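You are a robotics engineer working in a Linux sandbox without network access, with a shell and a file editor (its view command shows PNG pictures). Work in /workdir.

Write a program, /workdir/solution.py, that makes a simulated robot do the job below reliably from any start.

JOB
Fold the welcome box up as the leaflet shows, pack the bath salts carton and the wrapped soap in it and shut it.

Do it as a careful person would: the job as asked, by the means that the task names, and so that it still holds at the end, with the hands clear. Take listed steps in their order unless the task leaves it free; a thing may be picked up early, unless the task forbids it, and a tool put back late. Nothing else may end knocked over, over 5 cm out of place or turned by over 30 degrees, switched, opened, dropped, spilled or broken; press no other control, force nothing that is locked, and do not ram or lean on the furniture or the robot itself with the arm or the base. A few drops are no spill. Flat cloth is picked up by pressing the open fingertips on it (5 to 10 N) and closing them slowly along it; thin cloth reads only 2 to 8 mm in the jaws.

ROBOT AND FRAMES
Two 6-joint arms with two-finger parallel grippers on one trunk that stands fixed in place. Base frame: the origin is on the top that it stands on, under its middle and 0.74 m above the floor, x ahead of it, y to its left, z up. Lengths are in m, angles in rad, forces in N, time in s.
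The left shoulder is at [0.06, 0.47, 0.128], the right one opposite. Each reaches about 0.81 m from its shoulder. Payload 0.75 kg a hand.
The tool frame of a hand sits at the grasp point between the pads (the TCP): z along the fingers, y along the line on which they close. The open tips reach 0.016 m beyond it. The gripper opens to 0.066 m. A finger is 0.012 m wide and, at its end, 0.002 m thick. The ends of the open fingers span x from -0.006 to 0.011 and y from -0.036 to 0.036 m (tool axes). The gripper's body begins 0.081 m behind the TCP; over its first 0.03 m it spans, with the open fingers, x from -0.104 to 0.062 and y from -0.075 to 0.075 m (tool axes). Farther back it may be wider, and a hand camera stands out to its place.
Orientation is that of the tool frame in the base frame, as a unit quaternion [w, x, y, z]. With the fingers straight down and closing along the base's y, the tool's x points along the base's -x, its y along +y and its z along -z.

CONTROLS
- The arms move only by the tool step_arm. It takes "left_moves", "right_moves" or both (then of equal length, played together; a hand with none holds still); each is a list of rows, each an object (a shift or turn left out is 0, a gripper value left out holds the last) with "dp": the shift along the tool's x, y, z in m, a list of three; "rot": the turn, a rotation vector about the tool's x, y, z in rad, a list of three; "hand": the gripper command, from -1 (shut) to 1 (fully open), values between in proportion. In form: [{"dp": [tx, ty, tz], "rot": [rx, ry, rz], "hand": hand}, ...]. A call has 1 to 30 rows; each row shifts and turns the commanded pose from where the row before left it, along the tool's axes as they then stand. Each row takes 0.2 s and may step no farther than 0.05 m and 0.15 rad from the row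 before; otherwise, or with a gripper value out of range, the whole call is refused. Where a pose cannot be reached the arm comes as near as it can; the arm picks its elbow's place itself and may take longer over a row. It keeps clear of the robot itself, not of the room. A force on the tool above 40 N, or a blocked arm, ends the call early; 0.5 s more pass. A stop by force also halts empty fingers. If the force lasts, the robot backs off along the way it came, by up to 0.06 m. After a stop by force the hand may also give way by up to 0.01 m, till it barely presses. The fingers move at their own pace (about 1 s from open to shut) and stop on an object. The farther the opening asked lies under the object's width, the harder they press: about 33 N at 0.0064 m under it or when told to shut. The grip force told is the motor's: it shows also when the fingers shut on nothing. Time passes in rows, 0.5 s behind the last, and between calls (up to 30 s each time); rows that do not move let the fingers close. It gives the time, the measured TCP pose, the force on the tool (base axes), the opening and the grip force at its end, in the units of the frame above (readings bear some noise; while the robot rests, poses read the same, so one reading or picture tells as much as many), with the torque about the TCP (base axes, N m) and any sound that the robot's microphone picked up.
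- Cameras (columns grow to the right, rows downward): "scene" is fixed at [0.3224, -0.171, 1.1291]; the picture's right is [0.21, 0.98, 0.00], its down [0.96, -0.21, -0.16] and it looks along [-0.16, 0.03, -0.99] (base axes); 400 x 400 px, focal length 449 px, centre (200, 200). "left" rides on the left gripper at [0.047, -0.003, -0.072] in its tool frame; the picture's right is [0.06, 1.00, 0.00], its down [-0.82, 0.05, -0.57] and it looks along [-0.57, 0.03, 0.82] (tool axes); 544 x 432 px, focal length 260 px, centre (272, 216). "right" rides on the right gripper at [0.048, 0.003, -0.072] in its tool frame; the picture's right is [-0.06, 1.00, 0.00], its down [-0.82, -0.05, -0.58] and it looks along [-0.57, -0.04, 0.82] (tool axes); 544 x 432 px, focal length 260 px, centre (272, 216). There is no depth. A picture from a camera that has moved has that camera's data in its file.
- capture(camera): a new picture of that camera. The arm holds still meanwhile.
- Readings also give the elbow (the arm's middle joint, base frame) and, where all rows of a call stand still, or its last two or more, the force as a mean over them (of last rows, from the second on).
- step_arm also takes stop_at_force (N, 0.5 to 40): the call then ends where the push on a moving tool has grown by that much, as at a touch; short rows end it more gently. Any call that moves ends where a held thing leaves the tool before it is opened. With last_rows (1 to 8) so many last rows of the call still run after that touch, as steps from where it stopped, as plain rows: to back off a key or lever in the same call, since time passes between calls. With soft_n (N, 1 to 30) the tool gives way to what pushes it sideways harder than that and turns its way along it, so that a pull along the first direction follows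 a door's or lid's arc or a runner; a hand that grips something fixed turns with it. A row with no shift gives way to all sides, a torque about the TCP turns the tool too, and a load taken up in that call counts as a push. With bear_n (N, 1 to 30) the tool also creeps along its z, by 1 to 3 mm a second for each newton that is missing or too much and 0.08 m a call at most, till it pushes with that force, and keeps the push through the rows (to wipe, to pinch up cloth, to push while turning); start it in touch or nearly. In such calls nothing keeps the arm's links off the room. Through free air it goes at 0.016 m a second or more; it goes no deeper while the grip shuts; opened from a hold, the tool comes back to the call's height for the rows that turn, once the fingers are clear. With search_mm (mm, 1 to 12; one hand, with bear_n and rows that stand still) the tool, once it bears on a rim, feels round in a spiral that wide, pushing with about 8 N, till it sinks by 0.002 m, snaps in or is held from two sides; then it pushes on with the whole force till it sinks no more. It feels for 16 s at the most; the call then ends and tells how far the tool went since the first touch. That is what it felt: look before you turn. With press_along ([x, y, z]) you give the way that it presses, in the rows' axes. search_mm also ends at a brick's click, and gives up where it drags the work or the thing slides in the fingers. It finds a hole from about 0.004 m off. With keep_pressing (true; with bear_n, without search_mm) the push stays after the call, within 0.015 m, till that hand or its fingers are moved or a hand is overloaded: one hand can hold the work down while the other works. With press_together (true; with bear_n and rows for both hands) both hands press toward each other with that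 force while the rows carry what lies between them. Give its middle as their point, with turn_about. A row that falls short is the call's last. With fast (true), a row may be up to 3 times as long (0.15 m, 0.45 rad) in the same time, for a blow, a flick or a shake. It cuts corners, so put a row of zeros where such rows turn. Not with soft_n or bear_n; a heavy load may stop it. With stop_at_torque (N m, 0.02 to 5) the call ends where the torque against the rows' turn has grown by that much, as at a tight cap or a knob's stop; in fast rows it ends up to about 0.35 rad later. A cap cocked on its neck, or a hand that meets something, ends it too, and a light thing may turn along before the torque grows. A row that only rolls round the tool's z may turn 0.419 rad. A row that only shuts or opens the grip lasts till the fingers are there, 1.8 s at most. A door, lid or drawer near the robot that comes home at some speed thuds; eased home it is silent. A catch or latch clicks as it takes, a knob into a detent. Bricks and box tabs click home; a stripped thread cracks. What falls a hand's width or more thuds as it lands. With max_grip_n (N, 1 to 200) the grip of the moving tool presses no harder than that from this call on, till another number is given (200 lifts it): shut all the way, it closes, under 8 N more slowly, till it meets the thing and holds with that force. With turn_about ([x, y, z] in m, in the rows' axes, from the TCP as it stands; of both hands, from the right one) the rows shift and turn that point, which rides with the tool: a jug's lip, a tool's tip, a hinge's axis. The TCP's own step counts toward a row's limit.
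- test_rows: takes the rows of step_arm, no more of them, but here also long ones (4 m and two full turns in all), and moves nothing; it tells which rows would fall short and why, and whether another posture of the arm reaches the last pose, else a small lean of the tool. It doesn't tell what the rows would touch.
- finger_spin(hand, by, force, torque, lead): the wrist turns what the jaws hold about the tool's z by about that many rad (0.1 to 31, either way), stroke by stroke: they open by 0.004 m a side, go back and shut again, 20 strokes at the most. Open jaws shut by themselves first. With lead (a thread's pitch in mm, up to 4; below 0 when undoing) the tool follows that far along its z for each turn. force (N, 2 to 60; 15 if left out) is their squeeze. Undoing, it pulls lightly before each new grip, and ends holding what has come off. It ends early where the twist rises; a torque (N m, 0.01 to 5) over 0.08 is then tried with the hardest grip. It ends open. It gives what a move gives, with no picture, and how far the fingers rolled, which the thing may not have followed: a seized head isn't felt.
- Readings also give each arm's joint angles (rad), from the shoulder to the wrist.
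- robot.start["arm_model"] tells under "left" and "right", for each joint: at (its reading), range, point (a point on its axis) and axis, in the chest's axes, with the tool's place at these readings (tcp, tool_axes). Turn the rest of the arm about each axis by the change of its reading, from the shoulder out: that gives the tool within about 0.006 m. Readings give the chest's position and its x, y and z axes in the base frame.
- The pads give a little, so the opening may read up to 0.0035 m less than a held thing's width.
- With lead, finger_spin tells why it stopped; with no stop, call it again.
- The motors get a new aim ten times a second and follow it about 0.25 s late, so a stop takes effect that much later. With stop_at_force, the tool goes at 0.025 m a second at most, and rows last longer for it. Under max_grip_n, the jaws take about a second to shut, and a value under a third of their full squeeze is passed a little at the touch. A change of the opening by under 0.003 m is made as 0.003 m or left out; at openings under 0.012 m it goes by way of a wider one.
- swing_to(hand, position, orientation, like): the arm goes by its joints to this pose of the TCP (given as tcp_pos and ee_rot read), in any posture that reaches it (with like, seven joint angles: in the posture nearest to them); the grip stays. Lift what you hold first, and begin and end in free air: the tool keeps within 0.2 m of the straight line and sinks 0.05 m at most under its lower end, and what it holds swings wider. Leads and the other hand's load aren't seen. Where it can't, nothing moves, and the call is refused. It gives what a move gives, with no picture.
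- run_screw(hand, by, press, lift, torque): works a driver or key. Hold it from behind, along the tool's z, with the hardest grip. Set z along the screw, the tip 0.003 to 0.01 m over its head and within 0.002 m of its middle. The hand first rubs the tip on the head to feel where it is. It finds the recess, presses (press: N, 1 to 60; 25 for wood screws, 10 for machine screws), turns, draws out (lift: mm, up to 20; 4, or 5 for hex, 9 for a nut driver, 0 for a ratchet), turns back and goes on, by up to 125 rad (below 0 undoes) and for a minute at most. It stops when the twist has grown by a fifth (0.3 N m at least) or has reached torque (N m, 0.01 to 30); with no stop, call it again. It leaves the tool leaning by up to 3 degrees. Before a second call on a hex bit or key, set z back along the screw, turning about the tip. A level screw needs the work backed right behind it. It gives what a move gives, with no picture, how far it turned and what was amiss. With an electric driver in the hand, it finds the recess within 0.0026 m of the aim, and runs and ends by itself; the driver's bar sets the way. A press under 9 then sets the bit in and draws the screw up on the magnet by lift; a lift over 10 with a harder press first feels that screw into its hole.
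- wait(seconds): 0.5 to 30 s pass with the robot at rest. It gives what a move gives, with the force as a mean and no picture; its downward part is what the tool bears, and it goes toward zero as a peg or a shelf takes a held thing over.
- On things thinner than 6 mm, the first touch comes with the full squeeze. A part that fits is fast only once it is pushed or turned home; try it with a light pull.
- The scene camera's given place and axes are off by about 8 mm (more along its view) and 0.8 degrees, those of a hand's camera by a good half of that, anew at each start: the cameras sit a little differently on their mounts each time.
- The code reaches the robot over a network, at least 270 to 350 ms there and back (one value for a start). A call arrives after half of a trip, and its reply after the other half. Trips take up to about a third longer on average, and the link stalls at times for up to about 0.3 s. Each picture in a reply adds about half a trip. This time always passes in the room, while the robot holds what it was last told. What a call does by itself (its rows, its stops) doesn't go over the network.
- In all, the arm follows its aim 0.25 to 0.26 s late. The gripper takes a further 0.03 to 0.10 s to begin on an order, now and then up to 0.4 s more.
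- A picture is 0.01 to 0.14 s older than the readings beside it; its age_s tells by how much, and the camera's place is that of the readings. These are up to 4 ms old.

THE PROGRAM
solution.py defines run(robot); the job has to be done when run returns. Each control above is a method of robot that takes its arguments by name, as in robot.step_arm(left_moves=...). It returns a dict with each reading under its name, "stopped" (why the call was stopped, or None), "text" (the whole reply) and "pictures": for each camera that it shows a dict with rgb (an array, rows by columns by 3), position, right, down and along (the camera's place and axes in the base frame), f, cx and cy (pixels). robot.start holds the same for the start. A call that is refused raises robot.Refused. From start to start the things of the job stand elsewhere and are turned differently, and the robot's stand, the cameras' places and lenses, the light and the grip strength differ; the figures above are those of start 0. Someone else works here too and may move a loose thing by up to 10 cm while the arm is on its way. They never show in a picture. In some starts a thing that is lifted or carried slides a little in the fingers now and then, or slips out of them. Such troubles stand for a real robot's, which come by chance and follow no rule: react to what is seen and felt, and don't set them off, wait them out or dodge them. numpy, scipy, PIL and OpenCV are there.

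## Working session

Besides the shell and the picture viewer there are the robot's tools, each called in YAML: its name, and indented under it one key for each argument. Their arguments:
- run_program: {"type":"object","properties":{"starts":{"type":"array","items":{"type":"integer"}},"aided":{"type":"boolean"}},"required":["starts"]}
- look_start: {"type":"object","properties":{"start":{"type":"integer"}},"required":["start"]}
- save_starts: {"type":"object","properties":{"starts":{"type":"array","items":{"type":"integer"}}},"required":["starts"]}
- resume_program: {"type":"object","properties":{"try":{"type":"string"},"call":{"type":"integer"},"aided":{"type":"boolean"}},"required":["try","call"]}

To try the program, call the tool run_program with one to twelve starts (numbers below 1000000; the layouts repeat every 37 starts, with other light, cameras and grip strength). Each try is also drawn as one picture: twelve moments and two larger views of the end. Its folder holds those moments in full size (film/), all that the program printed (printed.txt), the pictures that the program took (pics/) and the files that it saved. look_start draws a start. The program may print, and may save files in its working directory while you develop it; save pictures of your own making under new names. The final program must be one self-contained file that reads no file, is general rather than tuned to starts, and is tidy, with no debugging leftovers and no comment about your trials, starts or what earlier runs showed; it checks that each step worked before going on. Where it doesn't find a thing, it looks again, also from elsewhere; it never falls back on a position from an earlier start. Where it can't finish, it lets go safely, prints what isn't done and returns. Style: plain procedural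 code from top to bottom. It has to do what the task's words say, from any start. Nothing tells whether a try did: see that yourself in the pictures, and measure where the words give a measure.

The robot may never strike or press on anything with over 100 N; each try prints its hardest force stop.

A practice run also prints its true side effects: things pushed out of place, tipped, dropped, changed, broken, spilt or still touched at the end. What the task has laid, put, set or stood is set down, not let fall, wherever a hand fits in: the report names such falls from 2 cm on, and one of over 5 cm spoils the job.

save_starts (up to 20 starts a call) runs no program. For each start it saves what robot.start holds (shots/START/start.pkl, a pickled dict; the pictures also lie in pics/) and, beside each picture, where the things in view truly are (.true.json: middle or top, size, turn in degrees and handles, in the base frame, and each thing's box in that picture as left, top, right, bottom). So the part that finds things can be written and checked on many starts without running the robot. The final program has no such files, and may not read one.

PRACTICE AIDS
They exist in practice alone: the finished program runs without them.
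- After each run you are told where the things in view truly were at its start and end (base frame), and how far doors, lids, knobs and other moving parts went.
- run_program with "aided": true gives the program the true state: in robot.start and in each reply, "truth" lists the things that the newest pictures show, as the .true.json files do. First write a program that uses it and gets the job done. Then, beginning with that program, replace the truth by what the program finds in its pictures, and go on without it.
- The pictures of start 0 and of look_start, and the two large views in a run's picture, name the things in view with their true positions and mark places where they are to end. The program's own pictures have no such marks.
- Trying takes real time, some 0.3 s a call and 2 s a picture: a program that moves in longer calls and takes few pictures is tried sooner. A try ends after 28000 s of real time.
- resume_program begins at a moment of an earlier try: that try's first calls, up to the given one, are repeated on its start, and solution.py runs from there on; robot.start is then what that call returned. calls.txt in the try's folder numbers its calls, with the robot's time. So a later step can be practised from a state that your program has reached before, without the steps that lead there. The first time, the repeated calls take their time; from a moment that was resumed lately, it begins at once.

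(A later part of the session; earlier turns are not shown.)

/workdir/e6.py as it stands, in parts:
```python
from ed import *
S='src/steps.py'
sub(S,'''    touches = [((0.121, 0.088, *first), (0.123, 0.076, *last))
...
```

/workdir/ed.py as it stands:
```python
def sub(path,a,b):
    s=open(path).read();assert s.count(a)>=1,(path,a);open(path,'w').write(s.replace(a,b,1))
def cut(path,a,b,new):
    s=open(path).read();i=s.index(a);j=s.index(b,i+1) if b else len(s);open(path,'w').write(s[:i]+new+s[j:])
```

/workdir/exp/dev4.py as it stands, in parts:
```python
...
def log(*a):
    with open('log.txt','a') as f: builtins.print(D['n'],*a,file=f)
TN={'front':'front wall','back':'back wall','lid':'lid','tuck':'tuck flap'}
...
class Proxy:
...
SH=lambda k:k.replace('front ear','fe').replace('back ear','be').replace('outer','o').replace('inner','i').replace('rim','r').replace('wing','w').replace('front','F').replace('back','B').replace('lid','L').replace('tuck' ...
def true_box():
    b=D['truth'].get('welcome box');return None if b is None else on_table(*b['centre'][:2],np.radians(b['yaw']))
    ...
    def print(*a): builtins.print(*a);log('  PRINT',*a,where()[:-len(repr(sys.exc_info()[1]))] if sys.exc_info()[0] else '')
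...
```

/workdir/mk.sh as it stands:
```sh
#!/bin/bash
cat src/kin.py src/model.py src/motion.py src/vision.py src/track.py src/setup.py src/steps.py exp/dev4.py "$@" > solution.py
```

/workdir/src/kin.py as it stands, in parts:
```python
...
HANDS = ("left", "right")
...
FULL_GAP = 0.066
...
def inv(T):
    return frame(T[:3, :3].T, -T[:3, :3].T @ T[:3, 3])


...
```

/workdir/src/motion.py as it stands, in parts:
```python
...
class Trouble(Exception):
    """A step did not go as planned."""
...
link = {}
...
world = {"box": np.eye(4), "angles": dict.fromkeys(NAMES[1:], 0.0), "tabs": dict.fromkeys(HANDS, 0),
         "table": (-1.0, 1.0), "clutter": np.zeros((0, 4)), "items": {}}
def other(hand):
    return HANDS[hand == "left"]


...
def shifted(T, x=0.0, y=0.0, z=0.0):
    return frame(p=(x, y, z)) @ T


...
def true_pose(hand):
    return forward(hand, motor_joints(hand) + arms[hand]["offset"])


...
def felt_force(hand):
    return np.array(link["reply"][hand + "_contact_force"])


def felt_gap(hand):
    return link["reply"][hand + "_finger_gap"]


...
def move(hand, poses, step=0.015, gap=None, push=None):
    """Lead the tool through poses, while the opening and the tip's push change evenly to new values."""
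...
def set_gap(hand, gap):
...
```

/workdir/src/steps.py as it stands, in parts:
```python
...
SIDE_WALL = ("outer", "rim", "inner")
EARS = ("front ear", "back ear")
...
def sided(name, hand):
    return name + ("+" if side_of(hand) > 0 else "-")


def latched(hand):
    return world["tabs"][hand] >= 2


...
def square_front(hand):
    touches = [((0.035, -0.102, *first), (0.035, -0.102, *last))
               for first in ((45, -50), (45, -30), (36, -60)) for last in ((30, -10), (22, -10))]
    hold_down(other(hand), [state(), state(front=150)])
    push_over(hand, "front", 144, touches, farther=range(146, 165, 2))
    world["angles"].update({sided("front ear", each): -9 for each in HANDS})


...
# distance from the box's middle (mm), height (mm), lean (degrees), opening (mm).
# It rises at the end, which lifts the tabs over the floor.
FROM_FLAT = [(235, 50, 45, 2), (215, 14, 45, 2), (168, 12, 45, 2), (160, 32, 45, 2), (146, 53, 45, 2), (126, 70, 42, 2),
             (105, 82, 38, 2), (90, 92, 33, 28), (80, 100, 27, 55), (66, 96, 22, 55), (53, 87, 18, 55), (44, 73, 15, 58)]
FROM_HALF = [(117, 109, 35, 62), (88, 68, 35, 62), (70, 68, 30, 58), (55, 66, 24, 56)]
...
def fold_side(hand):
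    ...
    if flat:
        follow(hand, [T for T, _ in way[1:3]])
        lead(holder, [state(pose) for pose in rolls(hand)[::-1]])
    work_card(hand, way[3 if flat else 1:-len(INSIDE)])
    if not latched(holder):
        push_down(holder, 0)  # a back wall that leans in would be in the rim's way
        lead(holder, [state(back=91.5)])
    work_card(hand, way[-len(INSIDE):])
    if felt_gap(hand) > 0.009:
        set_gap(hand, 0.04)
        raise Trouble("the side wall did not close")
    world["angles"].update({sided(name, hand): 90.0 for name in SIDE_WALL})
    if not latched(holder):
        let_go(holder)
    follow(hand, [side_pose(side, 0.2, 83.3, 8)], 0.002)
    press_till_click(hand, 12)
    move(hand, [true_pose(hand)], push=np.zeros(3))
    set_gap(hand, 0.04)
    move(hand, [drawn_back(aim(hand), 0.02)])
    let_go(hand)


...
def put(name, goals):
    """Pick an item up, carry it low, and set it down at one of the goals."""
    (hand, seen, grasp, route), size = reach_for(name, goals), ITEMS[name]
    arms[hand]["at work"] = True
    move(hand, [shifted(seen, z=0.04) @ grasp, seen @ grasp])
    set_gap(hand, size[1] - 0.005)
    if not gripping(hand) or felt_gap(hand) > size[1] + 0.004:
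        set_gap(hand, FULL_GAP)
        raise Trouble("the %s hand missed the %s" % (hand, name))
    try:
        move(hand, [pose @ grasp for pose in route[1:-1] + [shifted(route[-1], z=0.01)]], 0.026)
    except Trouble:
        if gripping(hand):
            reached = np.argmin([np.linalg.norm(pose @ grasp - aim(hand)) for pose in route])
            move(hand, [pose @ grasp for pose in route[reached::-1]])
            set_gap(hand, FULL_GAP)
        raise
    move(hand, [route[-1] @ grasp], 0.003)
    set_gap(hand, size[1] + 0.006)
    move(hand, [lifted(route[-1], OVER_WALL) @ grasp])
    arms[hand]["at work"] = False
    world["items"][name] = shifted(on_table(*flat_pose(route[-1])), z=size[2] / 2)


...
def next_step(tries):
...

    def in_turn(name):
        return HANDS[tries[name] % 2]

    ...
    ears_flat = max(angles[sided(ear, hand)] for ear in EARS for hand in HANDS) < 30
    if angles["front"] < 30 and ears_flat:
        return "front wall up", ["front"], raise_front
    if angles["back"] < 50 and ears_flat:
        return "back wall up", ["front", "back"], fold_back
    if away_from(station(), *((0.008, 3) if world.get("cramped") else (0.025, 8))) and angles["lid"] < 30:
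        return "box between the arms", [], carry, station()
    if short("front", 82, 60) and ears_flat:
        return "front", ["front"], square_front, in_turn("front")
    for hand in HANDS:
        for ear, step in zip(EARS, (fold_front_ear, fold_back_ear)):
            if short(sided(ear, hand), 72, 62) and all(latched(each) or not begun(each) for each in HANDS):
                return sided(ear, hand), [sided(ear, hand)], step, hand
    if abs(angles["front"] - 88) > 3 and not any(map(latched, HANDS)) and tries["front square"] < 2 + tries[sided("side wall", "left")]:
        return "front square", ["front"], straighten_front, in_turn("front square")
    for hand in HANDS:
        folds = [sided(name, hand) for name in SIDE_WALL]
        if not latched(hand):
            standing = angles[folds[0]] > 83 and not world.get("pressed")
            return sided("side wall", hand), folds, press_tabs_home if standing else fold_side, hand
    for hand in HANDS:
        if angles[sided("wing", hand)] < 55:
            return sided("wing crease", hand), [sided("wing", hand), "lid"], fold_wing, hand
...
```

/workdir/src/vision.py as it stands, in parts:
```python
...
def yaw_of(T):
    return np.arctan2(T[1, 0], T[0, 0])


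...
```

```bash
cd /workdir && python3 - <<'EOF'
from ed import *
S='src/steps.py'
sub(S,'''    touches = [((0.035, -0.102, *first), (0.035, -0.102, *last))
               for first in ((45, -50), (45, -30), (36, -60)) for last in ((30, -10), (22, -10))]''','''    touches = [((x, -0.102, *first), (x, -0.102, *last)) for x in (0.035, 0.055)
               for first in ((45, -50), (45, -30), (36, -60)) for last in ((30, -10), (22, -10))]''')
sub(S,'''# It rises at the end, which lifts the tabs over the floor.
FROM_FLAT = [(235, 50, 45, 2), (215, 14, 45, 2), (168, 12, 45, 2), (160, 32, 45, 2), (146, 53, 45, 2), (126, 70, 42, 2),
             (105, 82, 38, 2), (90, 92, 33, 28), (80, 100, 27, 55), (66, 96, 22, 55), (53, 87, 18, 55), (44, 73, 15, 58)]''','''# It passes close over the wall's top, so that the outer of the two creases there gives first,
# and rises at the end, which lifts the tabs over the floor.
FROM_FLAT = [(235, 50, 45, 2), (215, 14, 45, 2), (168, 12, 45, 2), (160, 32, 45, 2), (146, 53, 45, 2), (124, 67, 42, 2),
             (104, 75, 38, 2), (88, 76, 36, 2), (79, 74, 34, 2), (73, 70, 32, 2), (58, 80, 22, 40), (44, 73, 15, 58)]''')
sub(S,'''    move(hand, [true_pose(hand)], push=np.zeros(3))
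    set_gap(hand, 0.04)
''','''    move(hand, [true_pose(hand)], push=np.zeros(3))
    set_gap(hand, 0.04 if latched(hand) else FULL_GAP)
''')
sub(S,'''    if felt_gap(hand) > 0.009:
        set_gap(hand, 0.04)''','''    if felt_gap(hand) > 0.009:
        set_gap(hand, FULL_GAP)''')
sub(S,'''    move(hand, [shifted(seen, z=0.04) @ grasp, seen @ grasp])
''','''    move(hand, [shifted(seen, z=0.04) @ grasp, shifted(seen, z=0.025) @ grasp])
    free = felt_force(hand)[2]
    move(hand, [shifted(seen, z=0.008) @ grasp], 0.004)
    if felt_force(hand)[2] - free > 7:
        raise Trouble("the %s hand came down on the %s" % (hand, name))
    move(hand, [seen @ grasp])
''')
EOF
cat d3.py; cat dry.py | head -70
```

```text
__name__='x';exec(open('dry.py').read())
def at_step(run,k):
    S=[l for l in pickle.load(open(glob.glob('runs/'+run+'*')[0]+'/log.pkl','rb')) if l['kind']=='step'][k]
    layout(0);world.clear();world.update(S['world'])
    for h in HANDS: arms[h].update(aim=S['arms'][h]['aim'],sent=chain(S['arms'][h]['aim']))
    link['reply']=link['robot'].reply();return Counter(S['tries'])
exec(sys.argv[1])
exec(open('lib.py').read())
import traceback
class Refused(Exception): pass
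class Fake:
    Refused=Refused
    def __init__(s): s.t=0
    def reply(s):
        r={'stopped':None,'text':''}
        for h in HANDS:
            q=arms[h]['aim'];T=forward(h,q);x,y,z,w=Rotation.from_matrix(T[:3,:3]).as_quat()
            m=min((q-JOINT_RANGE[:,0]).min(),(JOINT_RANGE[:,1]-q).min())
            if m<0: OUT.append('LIMIT%s'%h[0])
            r.update({h+'_tcp_pos':T[:3,3],h+'_ee_rot':[w,x,y,z],h+'_joint angles':np.insert(q*JOINT_SIGNS[h],2,0),h+'_contact_force':-arms[h]['push'],h+'_finger_gap':0.006 if arms[h]['gap']==0.0025 else max(arms[h]['gap'],0.0015),h+'_grasp_force':15})
        return r
    def step_arm(s,**k):
        s.t+=0.9+0.2*len(list(k.values())[0]);r=s.reply()
        if any(arms[h]['gap']==0.0045 for h in HANDS): r['text']='click'
        return r
    def swing_to(s,**k): s.t+=2.5;return s.reply()
    def wait(s,seconds): s.t+=seconds;return s.reply()
def layout(s,rng=None):
    T=truth(s);b=T['welcome box'];A=b['yaw']<0
    for h in HANDS: arms[h].update({'aim':REST[h].copy(),'sent':chain(REST[h]),'gap':FULL_GAP,'at work':False,'push':np.zeros(3)});arms[h].pop('holds',None)
    world.clear();world.update(angles=dict.fromkeys(NAMES[1:],0.),tabs=dict.fromkeys(HANDS,0),items={},box=on_table(*b['centre'][:2],np.radians(b['yaw'])),facing=0. if A else np.pi)
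    world['edge']=EDGE[s];world['table']=sorted([world['edge'],world['edge']+2*np.cos(world['facing'])])
    l=T.get('leaflet',{'centre':[-0.18,0.1],'yaw':90});L=on_table(*l['centre'][:2],np.radians(l['yaw']+90))@frame(p=(-0.094,0,0))
    face = leaflet_points(np.linspace(-1, 1, 21), np.linspace(0, 1, 12));back = leaflet_points((-1, 1), np.linspace(0, 2, 12)) * [1, 1, 0]
    sh=[t for k,t in T.items() if 'sham' in k];c=sh[0]['centre'] if sh else ((0.42,0.28) if A else (-0.12,-0.33))
    world['clutter']=np.r_[balls(apply(L,np.r_[face,back]),0.008),[(*c[:2],0.008,0.022),(*c[:2],0.043,0.022)]]
    for n in ITEMS: world['items'][n]=frame(rz(np.radians(T[n]['yaw'])),[*T[n]['centre'][:2],ITEMS[n][2]/2])
    map_room();link['robot']=Fake();link['reply']=link['robot'].reply()
try: EDGE=pickle.load(open('edges.pkl','rb'))
except FileNotFoundError:
    EDGE={}
    for s in range(37):
        st=start(s);link['reply']=st;wood_tones.clear()
        for h in HANDS: take_up_pose(h)
        try: EDGE[s]=find_table_edge([make_view('scene',st['pictures']['scene'])],0. if truth(s)['welcome box']['yaw']<0 else np.pi)
        except Trouble: EDGE[s]=None
    pickle.dump(EDGE,open('edges.pkl','wb'));print(EDGE)
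OUT=[]
take_view=lambda c:None;agreement=lambda *a:1;fit_box=lambda *a:None;find_block=lambda v,c,s,near,*a:(near,1)
_ap=approach
def approach(hand,options,states,gap,*a,**k):
    e=plan(hand,options,states,gap,*a,**k)[0]
    if e<-0.2: OUT.append('%s%.2f'%(hand[0],e))
    if e==-np.inf: D['fail']=(hand,options,states,gap,snapshot())
    return _ap(hand,options,states,gap,*a,**k)
def why(hand,options,states,gap,box=None,things=None):
    box=world['box'] if box is None else box;things=surroundings(hand) if things is None else things;R=[]
    for i,(cost,poses,lab) in enumerate(options):
        for Q,room in joint_paths(hand,box@np.array(poses)):
            if room<-0.3: continue
            far=np.array([[9,9,9.]]);c=np.array([(clearance(hand,q,gap,things,far,True),clearance(hand,q,gap,balls(far),box_points(box@states[min(k,len(states)-1)][0],states[min(k,len(states)-1)][1]),True)) for k,q in enumerate(Q)])
            R.append((min(room/0.2,c.min()/0.015),'opt %d room %.2f things %.0f@%d card %.0f@%d'%(i,room,c[:,0].min()*1e3,c[:,0].argmin(),c[:,1].min()*1e3,c[:,1].argmin()),Q.min(0).round(1),Q.max(0).round(1)))
    for r in sorted(R,key=lambda r:-r[0])[:4]: print('   ',*r[1:])
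SN={'raise_front':'RF','fold_back':'FB','carry':'C','square_front':'SF','fold_front_ear':'fe','fold_back_ear':'be','fold_side':'S','pack':'P','fold_wing':'w','fold_tuck':'T','squeeze_wing':'q','shut_lid':'L'}
def go(s,stop=None,verbose=False,prep=None):
    layout(s);OUT.clear();tries=Counter();t=time.time()
    if prep: prep()
    try:
        while step:=next_step(tries):
            name,folds,action,*a=step;tries[name]+=1;n=SN.get(action.__name__,action.__name__)
            if n==stop: break
            OUT.append(n);B=world['box'];I=dict(world['items'])
            if tries[name]>7: raise Trouble('loop')
            action(*a)
            for h in HANDS: let_go(h)
            if B is not world['box']: OUT[-1]+='(%.0f,%.0f,%.0f)'%(*world['box'][:2,3]*100,np.degrees(yaw_of(world['box'])))
            for k in I:
```

```bash
cd /workdir && python3 - <<'EOF'
from ed import *
sub('d3.py',"arms[h].update(aim=S['arms'][h]['aim'],","arms[h].update(offset=S['arms'][h]['offset'],aim=S['arms'][h]['aim'],")
sub('src/steps.py','''straighten_front, in_turn("front square")''','''straighten_front, next(filter(begun, HANDS), in_turn("front square"))''')
EOF
for r in "079_start207',7" "079_start224',8"; do python3 d3.py "t=at_step('$r)
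print(next_step(t)[0],world['box'][:2,3])
_b=best_way
def best_way(h,o,*a):
    if len(o)==12: print(h,np.array([_b(h,[x],*a)[0] for x in o]).round(2))
    return _b(h,o,*a)
A=dict(world['angles'])
for h in HANDS: world['angles']=dict(A);square_front(h);let_go_both();rest('left');rest('right')
"; done
cat > exp/h6.py <<'EOF'

def peek(tag):
    hand=world['locking'];keys=[sided(n,hand) for n in SIDE_WALL+EARS]+['front','back']
    n=D['n'];link['robot'].capture(camera=hand)
    if tag in ('row1','row7'): link['robot'].capture(camera=other(hand))
    B=true_box();E=inv(world['box'])@D['OFF']@B
    log('   ',tag,*['%s=%.0f'%(SH(k),D['truth'][TN[k]]['now']) for k in keys if TN[k] in D['truth'] and D['truth'][TN[k]]['n']>n],'gap',*['%.1f/%.0f'%(felt_gap(h)*1000,link['reply'][h+'_grasp_force']) for h in HANDS],'box(%.0f,%.0f,%.0f)'%(*E[:2,3]*1000,np.degrees(yaw_of(E))),'p%d'%D['pics'])
_wc=work_card;_pc=press_till_click
def work_card(hand,way):
    for k,w in enumerate(way):
        _wc(hand,[w])
        if not all(map(latched,HANDS)):
            if len(way)==8 and k in (1,4,6,7): peek('row%d'%k)
            if len(way)==9 and k==6: peek('crack')
def press_till_click(hand,most):
    if not latched(hand): peek('slid');_pc(hand,most)
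    peek('pressed')
STOP=lambda s,tries:tries[s[0]]>=(12 if "up" in s[0] else 4) or all(map(latched,HANDS))
EOF
./mk.sh exp/h6.py
```

```text
front [ 0.178 -0.02 ]
left [ -inf  -inf -0.09 -0.12  -inf  -inf  -inf  -inf -0.1   0.13  -inf  -inf]
left [ -inf  -inf -0.09 -0.12  -inf  -inf  -inf  -inf -0.1   0.13  -inf  -inf]
right [-inf -inf 0.34 0.75 -inf -inf 0.24 0.35 0.07 0.51 -inf -inf]
right [-inf -inf 0.34 0.75 -inf -inf 0.24 0.35 0.07 0.51 -inf -inf]
front [ 0.176 -0.019]
left [ -inf  -inf -0.09 -0.12  -inf  -inf  -inf  -inf -0.09  0.17  -inf  -inf]
left [ -inf  -inf -0.09 -0.12  -inf  -inf  -inf  -inf -0.09  0.17  -inf  -inf]
right [-inf -inf 0.33 0.74 -inf -inf 0.24 0.39 0.06 0.5  -inf -inf]
right [-inf -inf 0.33 0.74 -inf -inf 0.24 0.39 0.06 0.5  -inf -inf]
```

```bash
cd /workdir && python3 - <<'EOF'
from ed import *
sub('src/steps.py','''    def in_turn(name):
        return HANDS[tries[name] % 2]''','''    def in_turn(name, right_first=False):
        return HANDS[(tries[name] + right_first) % 2]''')
sub('src/steps.py','''square_front, in_turn("front")''','''square_front, in_turn("front", world["box"][1, 3] < -0.008)''')
EOF
./mk.sh exp/h6.py; python3 -c "print([(s,s%37) for s in range(225,262)])"
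```

```text
[(225, 3), (226, 4), (227, 5), (228, 6), (229, 7), (230, 8), (231, 9), (232, 10), (233, 11), (234, 12), (235, 13), (236, 14), (237, 15), (238, 16), (239, 17), (240, 18), (241, 19), (242, 20), (243, 21), (244, 22), (245, 23), (246, 24), (247, 25), (248, 26), (249, 27), (250, 28), (251, 29), (252, 30), (253, 31), (254, 32), (255, 33), (256, 34), (257, 35), (258, 36), (259, 0), (260, 1), (261, 2)]
```

run_program:
  starts: [156,203,209,211,226,229,231,234,235,237]
  aided: true

```text
start 156: the program ran to its end; ended at 825 s after 509 calls; force stops 0; side effects: none; picture: runs/081_start156/film.png
truly, at the start (base frame, m): welcome box middle [0.133, -0.23, 0.001], turned -61.0 degrees; bath salts carton middle [0.155, 0.139, 0.009], turned -76.0 degrees; welcome box inside top [0.137, -0.228, 0.002], turned -61.0 degrees; wrapped soap middle [0.292, 0.096, 0.009], turned -1.0 degrees; welcome box right inner wall middle [0.218, -0.384, 0.001], turned to 0.0 degrees (shut 90.0, open 0.0); welcome box right wall top middle [0.204, -0.357, 0.001], turned to 0.0 degrees (shut 90.0, open 0.0); welcome box right outer wall middle [0.189, -0.33, 0.001], turned to -0.0 degrees (shut 90.0, open 0.0); welcome box right back ear middle [0.258, -0.285, 0.001], turned to 0.0 degrees (shut 90.0, open 0.0); guest shampoo miniature middle [0.44, 0.25, 0.028], turned 171.0 degrees; welcome box right front ear middle [0.113, -0.365, 0.001], turned to -0.0 degrees (shut 90.0, open 0.0); welcome box right lid wing middle [0.33, -0.235, 0.001], turned to 0.0 degrees (shut 90.0, open 0.0); welcome box back wall middle [0.208, -0.189, 0.001], turned to -0.0 degrees (shut 90.0, open 0.0); welcome box front wall middle [0.06, -0.271, 0.001], turned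 to 0.0 degrees (shut 90.0, open 0.0); welcome box lid middle [0.28, -0.149, 0.001], turned to -0.0 degrees (shut 90.0, open 0.0); welcome box tuck flap middle [0.351, -0.11, 0.001], turned to -0.0 degrees (shut 90.0, open 0.0); leaflet middle [0.518, -0.125, 0.133], turned -86.0 degrees
truly, at the end (base frame, m): welcome box middle [0.179, -0.003, 0.001], turned -92.0 degrees; bath salts carton middle [0.038, 0.259, 0.009], turned -80.0 degrees; welcome box inside top [0.183, -0.003, 0.002], turned -92.0 degrees; wrapped soap middle [0.319, 0.219, 0.009], turned -3.0 degrees; welcome box right lid wing middle [0.244, -0.104, 0.114], turned to 0.6 degrees (shut 90.0, open 0.0); welcome box left lid wing middle [0.252, 0.094, 0.113], turned to -1.0 degrees (shut 90.0, open 0.0); welcome box right wall top middle [0.176, -0.086, 0.058], turned to 88.7 degrees (shut 90.0, open 0.0); welcome box left wall top middle [0.182, 0.081, 0.058], turned to 88.5 degrees (shut 90.0, open 0.0); welcome box right outer wall middle [0.176, -0.089, 0.03], turned to 89.6 degrees (shut 90.0, open 0.0); welcome box left outer wall middle [0.183, 0.083, 0.03], turned to 89.6 degrees (shut 90.0, open 0.0); welcome box right inner wall middle [0.177, -0.084, 0.03], turned to 91.7 degrees (shut 90.0, open 0.0); welcome box left inner wall middle [0.182, 0.079, 0.03], turned to 92.0 degrees (shut 90.0, open 0.0); welcome box tuck flap middle [0.264, -0.006, 0.19], turned to -0.2 degrees (shut 90.0, open 0.0); welcome box lid middle [0.248, -0.005, 0.112], turned to -10.9 degrees (shut 90.0, open 0.0); welcome box front wall middle [0.123, -0.001, 0.029], turned to 89.1 degrees (shut 90.0, open 0.0); welcome box back wall middle [0.236, -0.005, 0.03], turned to 89.0 degrees (shut 90.0, open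 0.0)
truly, parts that move: welcome box right inner wall turns from 90 (shut) to 0 (open) degrees: 0 at the start, -6.7 to 103.9 on the way, 91.7 at the end; welcome box right wall top turns from 90 (shut) to 0 (open) degrees: 0 at the start, -7.4 to 101.3 on the way, 88.7 at the end; welcome box right outer wall turns from 90 (shut) to 0 (open) degrees: -0 at the start, -19.8 to 90.5 on the way, 89.6 at the end; welcome box right back ear turns from 90 (shut) to 0 (open) degrees: 0 at the start, -1.1 to 146.8 on the way, 89.5 at the end; welcome box right front ear turns from 90 (shut) to 0 (open) degrees: -0 at the start, -37.3 to 145.1 on the way, 89.5 at the end; welcome box right lid wing turns from 90 (shut) to 0 (open) degrees: 0 at the start, 0 to 1 on the way, 0.6 at the end; welcome box back wall turns from 90 (shut) to 0 (open) degrees: -0 at the start, -0.5 to 141.6 on the way, 89 at the end; welcome box front wall turns from 90 (shut) to 0 (open) degrees: 0 at the start, -28.8 to 155.6 on the way, 89.1 at the end

start 203: the program ran to its end; ended at 901 s after 549 calls; force stops 0; side effects: none; picture: runs/081_start203/film.png
truly, at the start (base frame, m): welcome box middle [0.071, -0.152, 0.001], turned -96.0 degrees; bath salts carton middle [0.16, 0.084, 0.009], turned 109.0 degrees; welcome box inside top [0.075, -0.152, 0.002], turned -96.0 degrees; wrapped soap middle [0.387, 0.046, 0.009], turned 29.0 degrees; welcome box left lid wing middle [0.25, -0.07, 0.001], turned to 0.0 degrees (shut 90.0, open 0.0); welcome box left back ear middle [0.164, -0.052, 0.001], turned to 0.0 degrees (shut 90.0, open 0.0); welcome box tuck flap middle [0.318, -0.176, 0.001], turned to -0.0 degrees (shut 90.0, open 0.0); welcome box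 lid middle [0.238, -0.168, 0.001], turned to -0.0 degrees (shut 90.0, open 0.0); guest shampoo miniature middle [0.44, 0.25, 0.028], turned 171.0 degrees; welcome box left inner wall middle [0.088, 0.023, 0.001], turned to 0.0 degrees (shut 90.0, open 0.0); welcome box left wall top middle [0.085, -0.007, 0.001], turned to 0.0 degrees (shut 90.0, open 0.0); welcome box right lid wing middle [0.23, -0.266, 0.001], turned to 0.0 degrees (shut 90.0, open 0.0); leaflet middle [0.523, -0.247, 0.133], turned -89.0 degrees; welcome box back wall middle [0.155, -0.16, 0.001], turned to -0.0 degrees (shut 90.0, open 0.0); welcome box left outer wall middle [0.082, -0.038, 0.001], turned to -0.0 degrees (shut 90.0, open 0.0); welcome box right back ear middle [0.143, -0.267, 0.001], turned to 0.0 degrees (shut 90.0, open 0.0)
truly, at the end (base frame, m): welcome box middle [0.194, -0.016, 0.001], turned -89.0 degrees; bath salts carton middle [0.011, 0.204, 0.009], turned 105.0 degrees; welcome box inside top [0.198, -0.016, 0.002], turned -89.0 degrees; wrapped soap middle [0.324, 0.226, 0.009], turned 28.0 degrees; welcome box right lid wing middle [0.26, -0.114, 0.114], turned to 0.0 degrees (shut 90.0, open 0.0); welcome box left lid wing middle [0.258, 0.084, 0.114], turned to -0.9 degrees (shut 90.0, open 0.0); welcome box right wall top middle [0.195, -0.1, 0.058], turned to 87.4 degrees (shut 90.0, open 0.0); welcome box left wall top middle [0.193, 0.068, 0.058], turned to 87.0 degrees (shut 90.0, open 0.0); welcome box tuck flap middle [0.269, -0.015, 0.192], turned to 0.0 degrees (shut 90.0, open 0.0); welcome box right outer wall middle [0.195, -0.102, 0.03], turned to 89.6 degrees (shut 90.0, open 0.0); welcome box right inner wall middle [0.195, -0.097, 0.03],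 turned to 93.0 degrees (shut 90.0, open 0.0); welcome box left outer wall middle [0.193, 0.07, 0.03], turned to 89.5 degrees (shut 90.0, open 0.0); welcome box left inner wall middle [0.193, 0.065, 0.03], turned to 92.3 degrees (shut 90.0, open 0.0); welcome box lid middle [0.258, -0.015, 0.112], turned to -6.6 degrees (shut 90.0, open 0.0); welcome box front wall middle [0.138, -0.017, 0.029], turned to 89.0 degrees (shut 90.0, open 0.0); welcome box back wall middle [0.251, -0.015, 0.03], turned to 89.0 degrees (shut 90.0, open 0.0)
truly, parts that move: welcome box left lid wing turns from 90 (shut) to 0 (open) degrees: 0 at the start, -1.1 to 0.9 on the way, -0.9 at the end; welcome box left back ear turns from 90 (shut) to 0 (open) degrees: 0 at the start, 0 to 147.3 on the way, 90 at the end; welcome box tuck flap turns from 90 (shut) to 0 (open) degrees: -0 at the start, -0 to -0 on the way, 0 at the end; welcome box lid turns from 90 (shut) to 0 (open) degrees: -0 at the start, -18.8 to 4 on the way, -6.6 at the end; welcome box left inner wall turns from 90 (shut) to 0 (open) degrees: 0 at the start, -0.1 to 109.3 on the way, 92.3 at the end; welcome box left wall top turns from 90 (shut) to 0 (open) degrees: 0 at the start, -0.1 to 88.3 on the way, 87 at the end; welcome box right lid wing turns from 90 (shut) to 0 (open) degrees: 0 at the start, 0 to 1.2 on the way, 0 at the end; welcome box back wall turns from 90 (shut) to 0 (open) degrees: -0 at the start, -0.1 to 140.8 on the way, 89 at the end

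start 209: the program ran to its end; ended at 1061 s after 659 calls; force stops 0; side effects: none; picture: runs/081_start209/film.png
truly, at the start (base frame, m): welcome box middle [0.15, -0.158, 0.001], turned -89.0 degrees; bath salts carton middle [0.289, 0.102, 0.009], turned -157.0 degrees; welcome box inside top [0.154, -0.158, 0.002], turned -89.0 degrees; wrapped soap middle [0.342, 0.009, 0.009], turned -14.0 degrees; welcome box left lid wing middle [0.317, -0.055, 0.001], turned to 0.0 degrees (shut 90.0, open 0.0); welcome box left back ear middle [0.23, -0.048, 0.001], turned to 0.0 degrees (shut 90.0, open 0.0); guest shampoo miniature middle [0.44, 0.25, 0.028], turned 171.0 degrees; welcome box left inner wall middle [0.146, 0.018, 0.001], turned to -0.0 degrees (shut 90.0, open 0.0); welcome box lid middle [0.318, -0.153, 0.001], turned to 0.0 degrees (shut 90.0, open 0.0); welcome box tuck flap middle [0.398, -0.151, 0.001], turned to -0.0 degrees (shut 90.0, open 0.0); welcome box left wall top middle [0.147, -0.012, 0.001], turned to -0.0 degrees (shut 90.0, open 0.0); welcome box right lid wing middle [0.322, -0.252, 0.001], turned to 0.0 degrees (shut 90.0, open 0.0); welcome box left outer wall middle [0.147, -0.043, 0.001], turned to -0.0 degrees (shut 90.0, open 0.0); leaflet middle [0.52, -0.183, 0.133], turned -91.0 degrees; welcome box back wall middle [0.235, -0.156, 0.001], turned to -0.0 degrees (shut 90.0, open 0.0); welcome box right back ear middle [0.236, -0.264, 0.001], turned to 0.0 degrees (shut 90.0, open 0.0)
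truly, at the end (base frame, m): welcome box middle [0.187, -0.004, 0.001], turned -91.0 degrees; bath salts carton middle [0.32, 0.222, 0.009], turned -155.0 degrees; welcome box inside top [0.191, -0.004, 0.002], turned -91.0 degrees; wrapped soap middle [0.255, 0.312, 0.009], turned -12.0 degrees; welcome box right lid wing middle [0.252, -0.104, 0.114], turned to 1.0 degrees (shut 90.0, open 0.0); welcome box left lid wing middle [0.256, 0.093, 0.114], turned to -0.2 degrees (shut 90.0, open 0.0); welcome box right wall top middle [0.186, -0.088, 0.058], turned to 87.7 degrees (shut 90.0, open 0.0); welcome box left wall top middle [0.189, 0.079, 0.058], turned to 88.6 degrees (shut 90.0, open 0.0); welcome box tuck flap middle [0.268, -0.006, 0.191], turned to -0.0 degrees (shut 90.0, open 0.0); welcome box right outer wall middle [0.186, -0.09, 0.03], turned to 89.6 degrees (shut 90.0, open 0.0); welcome box right inner wall middle [0.186, -0.086, 0.03], turned to 92.7 degrees (shut 90.0, open 0.0); welcome box left outer wall middle [0.189, 0.082, 0.03], turned to 89.6 degrees (shut 90.0, open 0.0); welcome box left inner wall middle [0.189, 0.077, 0.03], turned to 91.8 degrees (shut 90.0, open 0.0); welcome box right back ear middle [0.218, -0.088, 0.028], turned to 89.5 degrees (shut 90.0, open 0.0); welcome box lid middle [0.254, -0.005, 0.112], turned to -8.9 degrees (shut 90.0, open 0.0); welcome box front wall middle [0.131, -0.003, 0.029], turned to 89.0 degrees (shut 90.0, open 0.0)
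truly, parts that move: welcome box left lid wing turns from 90 (shut) to 0 (open) degrees: 0 at the start, -0.2 to 0.7 on the way, -0.2 at the end; welcome box left back ear turns from 90 (shut) to 0 (open) degrees: 0 at the start, -0.6 to 145.9 on the way, 90 at the end; welcome box left inner wall turns from 90 (shut) to 0 (open) degrees: -0 at the start, -2.2 to 107 on the way, 91.8 at the end; welcome box lid turns from 90 (shut) to 0 (open) degrees: 0 at the start, -22.4 to 7.2 on the way, -8.9 at the end; welcome box tuck flap turns from 90 (shut) to 0 (open) degrees: -0 at the start, -0 to -0 on the way, -0 at the end; welcome box left wall top turns from 90 (shut) to 0 (open) degrees: -0 at the start, -2.4 to 101.9 on the way, 88.6 at the end; welcome box right lid wing turns from 90 (shut) to 0 (open) degrees: 0 at the start, 0 to 1.4 on the way, 1 at the end; welcome box left outer wall turns from 90 (shut) to 0 (open) degrees: -0 at the start, -5.4 to 90.5 on the way, 89.6 at the end

start 211: the program ran to its end; ended at 1023 s after 614 calls; force stops 0; side effects: none; picture: runs/081_start211/film.png
truly, at the start (base frame, m): welcome box middle [0.122, -0.146, 0.001], turned -85.0 degrees; bath salts carton middle [0.159, 0.235, 0.009], turned -149.0 degrees; welcome box inside top [0.126, -0.146, 0.002], turned -85.0 degrees; wrapped soap middle [0.29, 0.116, 0.009], turned 153.0 degrees; welcome box right lid wing middle [0.3, -0.229, 0.001], turned to 0.0 degrees (shut 90.0, open 0.0); leaflet middle [0.536, -0.145, 0.133], turned -89.0 degrees; welcome box tuck flap middle [0.369, -0.124, 0.001], turned to -0.0 degrees (shut 90.0, open 0.0); welcome box lid middle [0.289, -0.131, 0.001], turned to -0.0 degrees (shut 90.0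, open 0.0); welcome box left lid wing middle [0.282, -0.032, 0.001], turned to 0.0 degrees (shut 90.0, open 0.0); welcome box right back ear middle [0.214, -0.246, 0.001], turned to 0.0 degrees (shut 90.0, open 0.0); welcome box back wall middle [0.206, -0.139, 0.001], turned to -0.0 degrees (shut 90.0, open 0.0); welcome box left back ear middle [0.194, -0.031, 0.001], turned to 0.0 degrees (shut 90.0, open 0.0); welcome box right outer wall middle [0.132, -0.26, 0.001], turned to -0.0 degrees (shut 90.0, open 0.0); welcome box right wall top middle [0.135, -0.291, 0.001], turned to 0.0 degrees (shut 90.0, open 0.0); welcome box left inner wall middle [0.106, 0.029, 0.001], turned to 0.0 degrees (shut 90.0, open 0.0); welcome box right inner wall middle [0.138, -0.321, 0.001], turned to 0.0 degrees (shut 90.0, open 0.0)
truly, at the end (base frame, m): welcome box middle [0.177, -0.021, 0.001], turned -93.0 degrees; bath salts carton middle [0.219, 0.327, 0.009], turned -149.0 degrees; welcome box inside top [0.181, -0.021, 0.002], turned -93.0 degrees; wrapped soap middle [0.32, 0.236, 0.009], turned 155.0 degrees; welcome box right lid wing middle [0.24, -0.124, 0.113], turned to 0.5 degrees (shut 90.0, open 0.0); welcome box left lid wing middle [0.252, 0.074, 0.113], turned to -1.1 degrees (shut 90.0, open 0.0); welcome box right wall top middle [0.172, -0.105, 0.058], turned to 87.8 degrees (shut 90.0, open 0.0); welcome box left wall top middle [0.182, 0.062, 0.058], turned to 88.4 degrees (shut 90.0, open 0.0); welcome box right outer wall middle [0.172, -0.107, 0.03], turned to 89.6 degrees (shut 90.0, open 0.0); welcome box left outer wall middle [0.182, 0.065, 0.03], turned to 89.6 degrees (shut 90.0, open 0.0); welcome box right inner wall middle [0.172, -0.102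, 0.03], turned to 92.6 degrees (shut 90.0, open 0.0); welcome box left inner wall middle [0.182, 0.06, 0.03], turned to 92.1 degrees (shut 90.0, open 0.0); welcome box tuck flap middle [0.263, -0.026, 0.19], turned to -0.4 degrees (shut 90.0, open 0.0); welcome box lid middle [0.246, -0.025, 0.112], turned to -11.2 degrees (shut 90.0, open 0.0); welcome box front wall middle [0.121, -0.018, 0.029], turned to 89.1 degrees (shut 90.0, open 0.0); welcome box back wall middle [0.233, -0.024, 0.03], turned to 89.0 degrees (shut 90.0, open 0.0)
truly, parts that move: welcome box right lid wing turns from 90 (shut) to 0 (open) degrees: 0 at the start, 0 to 0.7 on the way, 0.5 at the end; welcome box tuck flap turns from 90 (shut) to 0 (open) degrees: -0 at the start, -0.4 to -0 on the way, -0.4 at the end; welcome box lid turns from 90 (shut) to 0 (open) degrees: -0 at the start, -26.3 to 5.3 on the way, -11.2 at the end; welcome box left lid wing turns from 90 (shut) to 0 (open) degrees: 0 at the start, -1.3 to 0.8 on the way, -1.1 at the end; welcome box right back ear turns from 90 (shut) to 0 (open) degrees: 0 at the start, -0.5 to 151 on the way, 89.5 at the end; welcome box back wall turns from 90 (shut) to 0 (open) degrees: -0 at the start, -0.1 to 140.7 on the way, 89 at the end; welcome box left back ear turns from 90 (shut) to 0 (open) degrees: 0 at the start, 0 to 147.5 on the way, 90 at the end; welcome box right outer wall turns from 90 (shut) to 0 (open) degrees: -0 at the start, -20.2 to 90.5 on the way, 89.6 at the end

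start 226: the program ran to its end; ended at 758 s after 460 calls; force stops 0; side effects: none; picture: runs/081_start226/film.png
truly, at the start (base frame, m): welcome box middle [0.295, 0.079, 0.001], turned 103.0 degrees; bath salts carton middle [0.171, -0.272, 0.009], turned 99.0 degrees; welcome box inside top [0.291, 0.078, 0.002], turned 103.0 degrees; wrapped soap middle [0.032, -0.105, 0.009], turned 119.0 degrees; welcome box front wall middle [0.377, 0.098, 0.001], turned to 0.0 degrees (shut 90.0, open 0.0); welcome box left front ear middle [0.401, -0.007, 0.001], turned to -0.0 degrees (shut 90.0, open 0.0); welcome box right front ear middle [0.352, 0.203, 0.001], turned to -0.0 degrees (shut 90.0, open 0.0); welcome box left outer wall middle [0.321, -0.032, 0.001], turned to -0.0 degrees (shut 90.0, open 0.0); welcome box right outer wall middle [0.269, 0.191, 0.001], turned to -0.0 degrees (shut 90.0, open 0.0); welcome box back wall middle [0.213, 0.06, 0.001], turned to -0.0 degrees (shut 90.0, open 0.0); welcome box left wall top middle [0.328, -0.062, 0.001], turned to 0.0 degrees (shut 90.0, open 0.0); welcome box right wall top middle [0.262, 0.221, 0.001], turned to 0.0 degrees (shut 90.0, open 0.0); welcome box left inner wall middle [0.335, -0.092, 0.001], turned to 0.0 degrees (shut 90.0, open 0.0); welcome box left back ear middle [0.239, -0.045, 0.001], turned to 0.0 degrees (shut 90.0, open 0.0); welcome box right inner wall middle [0.255, 0.25, 0.001], turned to 0.0 degrees (shut 90.0, open 0.0); welcome box lid middle [0.132, 0.041, 0.001], turned to -0.0 degrees (shut 90.0, open 0.0)
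truly, at the end (base frame, m): welcome box middle [0.262, -0.012, 0.001], turned 90.0 degrees; bath salts carton middle [0.171, -0.272, 0.009], turned 99.0 degrees; welcome box inside top [0.258, -0.012, 0.002], turned 90.0 degrees; wrapped soap middle [-0.001, -0.196, 0.009], turned 118.0 degrees; welcome box left lid wing middle [0.197, -0.111, 0.114], turned to 0.6 degrees (shut 90.0, open 0.0); welcome box right lid wing middle [0.195, 0.087, 0.114], turned to 0.5 degrees (shut 90.0, open 0.0); welcome box left wall top middle [0.262, -0.095, 0.058], turned to 88.6 degrees (shut 90.0, open 0.0); welcome box right wall top middle [0.261, 0.072, 0.058], turned to 88.5 degrees (shut 90.0, open 0.0); welcome box tuck flap middle [0.183, -0.012, 0.191], turned to -0.0 degrees (shut 90.0, open 0.0); welcome box left outer wall middle [0.262, -0.098, 0.03], turned to 89.6 degrees (shut 90.0, open 0.0); welcome box right outer wall middle [0.261, 0.074, 0.03], turned to 89.6 degrees (shut 90.0, open 0.0); welcome box left inner wall middle [0.262, -0.093, 0.03], turned to 91.8 degrees (shut 90.0, open 0.0); welcome box right inner wall middle [0.261, 0.07, 0.03], turned to 92.0 degrees (shut 90.0, open 0.0); welcome box lid middle [0.196, -0.012, 0.112], turned to -8.2 degrees (shut 90.0, open 0.0); welcome box right back ear middle [0.229, 0.072, 0.028], turned to 89.5 degrees (shut 90.0, open 0.0); welcome box front wall middle [0.318, -0.011, 0.029], turned to 89.1 degrees (shut 90.0, open 0.0)
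truly, parts that move: welcome box front wall turns from 90 (shut) to 0 (open) degrees: 0 at the start, -30.3 to 151.3 on the way, 89.1 at the end; welcome box left front ear turns from 90 (shut) to 0 (open) degrees: -0 at the start, -24.3 to 146.3 on the way, 89.5 at the end; welcome box right front ear turns from 90 (shut) to 0 (open) degrees: -0 at the start, -24.3 to 146.8 on the way, 89.8 at the end; welcome box left outer wall turns from 90 (shut) to 0 (open) degrees: -0 at the start, -0.1 to 90.5 on the way, 89.6 at the end; welcome box right outer wall turns from 90 (shut) to 0 (open) degrees: -0 at the start, -1.5 to 90.5 on the way, 89.6 at the end; welcome box back wall turns from 90 (shut) to 0 (open) degrees: -0 at the start, -0 to 141.3 on the way, 89 at the end; welcome box left wall top turns from 90 (shut) to 0 (open) degrees: 0 at the start, -0.1 to 101.9 on the way, 88.6 at the end; welcome box right wall top turns from 90 (shut) to 0 (open) degrees: 0 at the start, 0 to 97.6 on the way, 88.5 at the end

start 229: the program ran to its end; ended at 899 s after 565 calls; force stops 1, the hardest at 43 N; side effects: none; picture: runs/081_start229/film.png
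truly, at the start (base frame, m): welcome box middle [0.226, 0.061, 0.001], turned 110.0 degrees; bath salts carton middle [0.197, -0.249, 0.009], turned -145.0 degrees; welcome box inside top [0.222, 0.06, 0.002], turned 110.0 degrees; wrapped soap middle [0.044, -0.158, 0.009], turned -22.0 degrees; welcome box front wall middle [0.305, 0.09, 0.001], turned to 0.0 degrees (shut 90.0, open 0.0); welcome box left front ear middle [0.341, -0.012, 0.001], turned to -0.0 degrees (shut 90.0, open 0.0); welcome box right front ear middle [0.267, 0.191, 0.001], turned to -0.0 degrees (shut 90.0, open 0.0); welcome box left outer wall middle [0.265, -0.047, 0.001], turned to -0.0 degrees (shut 90.0, open 0.0); welcome box left wall top middle [0.276, -0.076, 0.001], turned to 0.0 degrees (shut 90.0, open 0.0); welcome box right outer wall middle [0.187, 0.168, 0.001], turned to -0.0 degrees (shut 90.0, open 0.0); welcome box left inner wall middle [0.286, -0.104, 0.001], turned to 0.0 degrees (shut 90.0, open 0.0); welcome box back wall middle [0.146, 0.032, 0.001], turned to -0.0 degrees (shut 90.0, open 0.0); welcome box right wall top middle [0.176, 0.197, 0.001], turned to 0.0 degrees (shut 90.0, open 0.0); welcome box left back ear middle [0.185, -0.069, 0.001], turned to 0.0 degrees (shut 90.0, open 0.0); welcome box right inner wall middle [0.166, 0.226, 0.001], turned to 0.0 degrees (shut 90.0, open 0.0); welcome box right back ear middle [0.111, 0.134, 0.001], turned to 0.0 degrees (shut 90.0, open 0.0)
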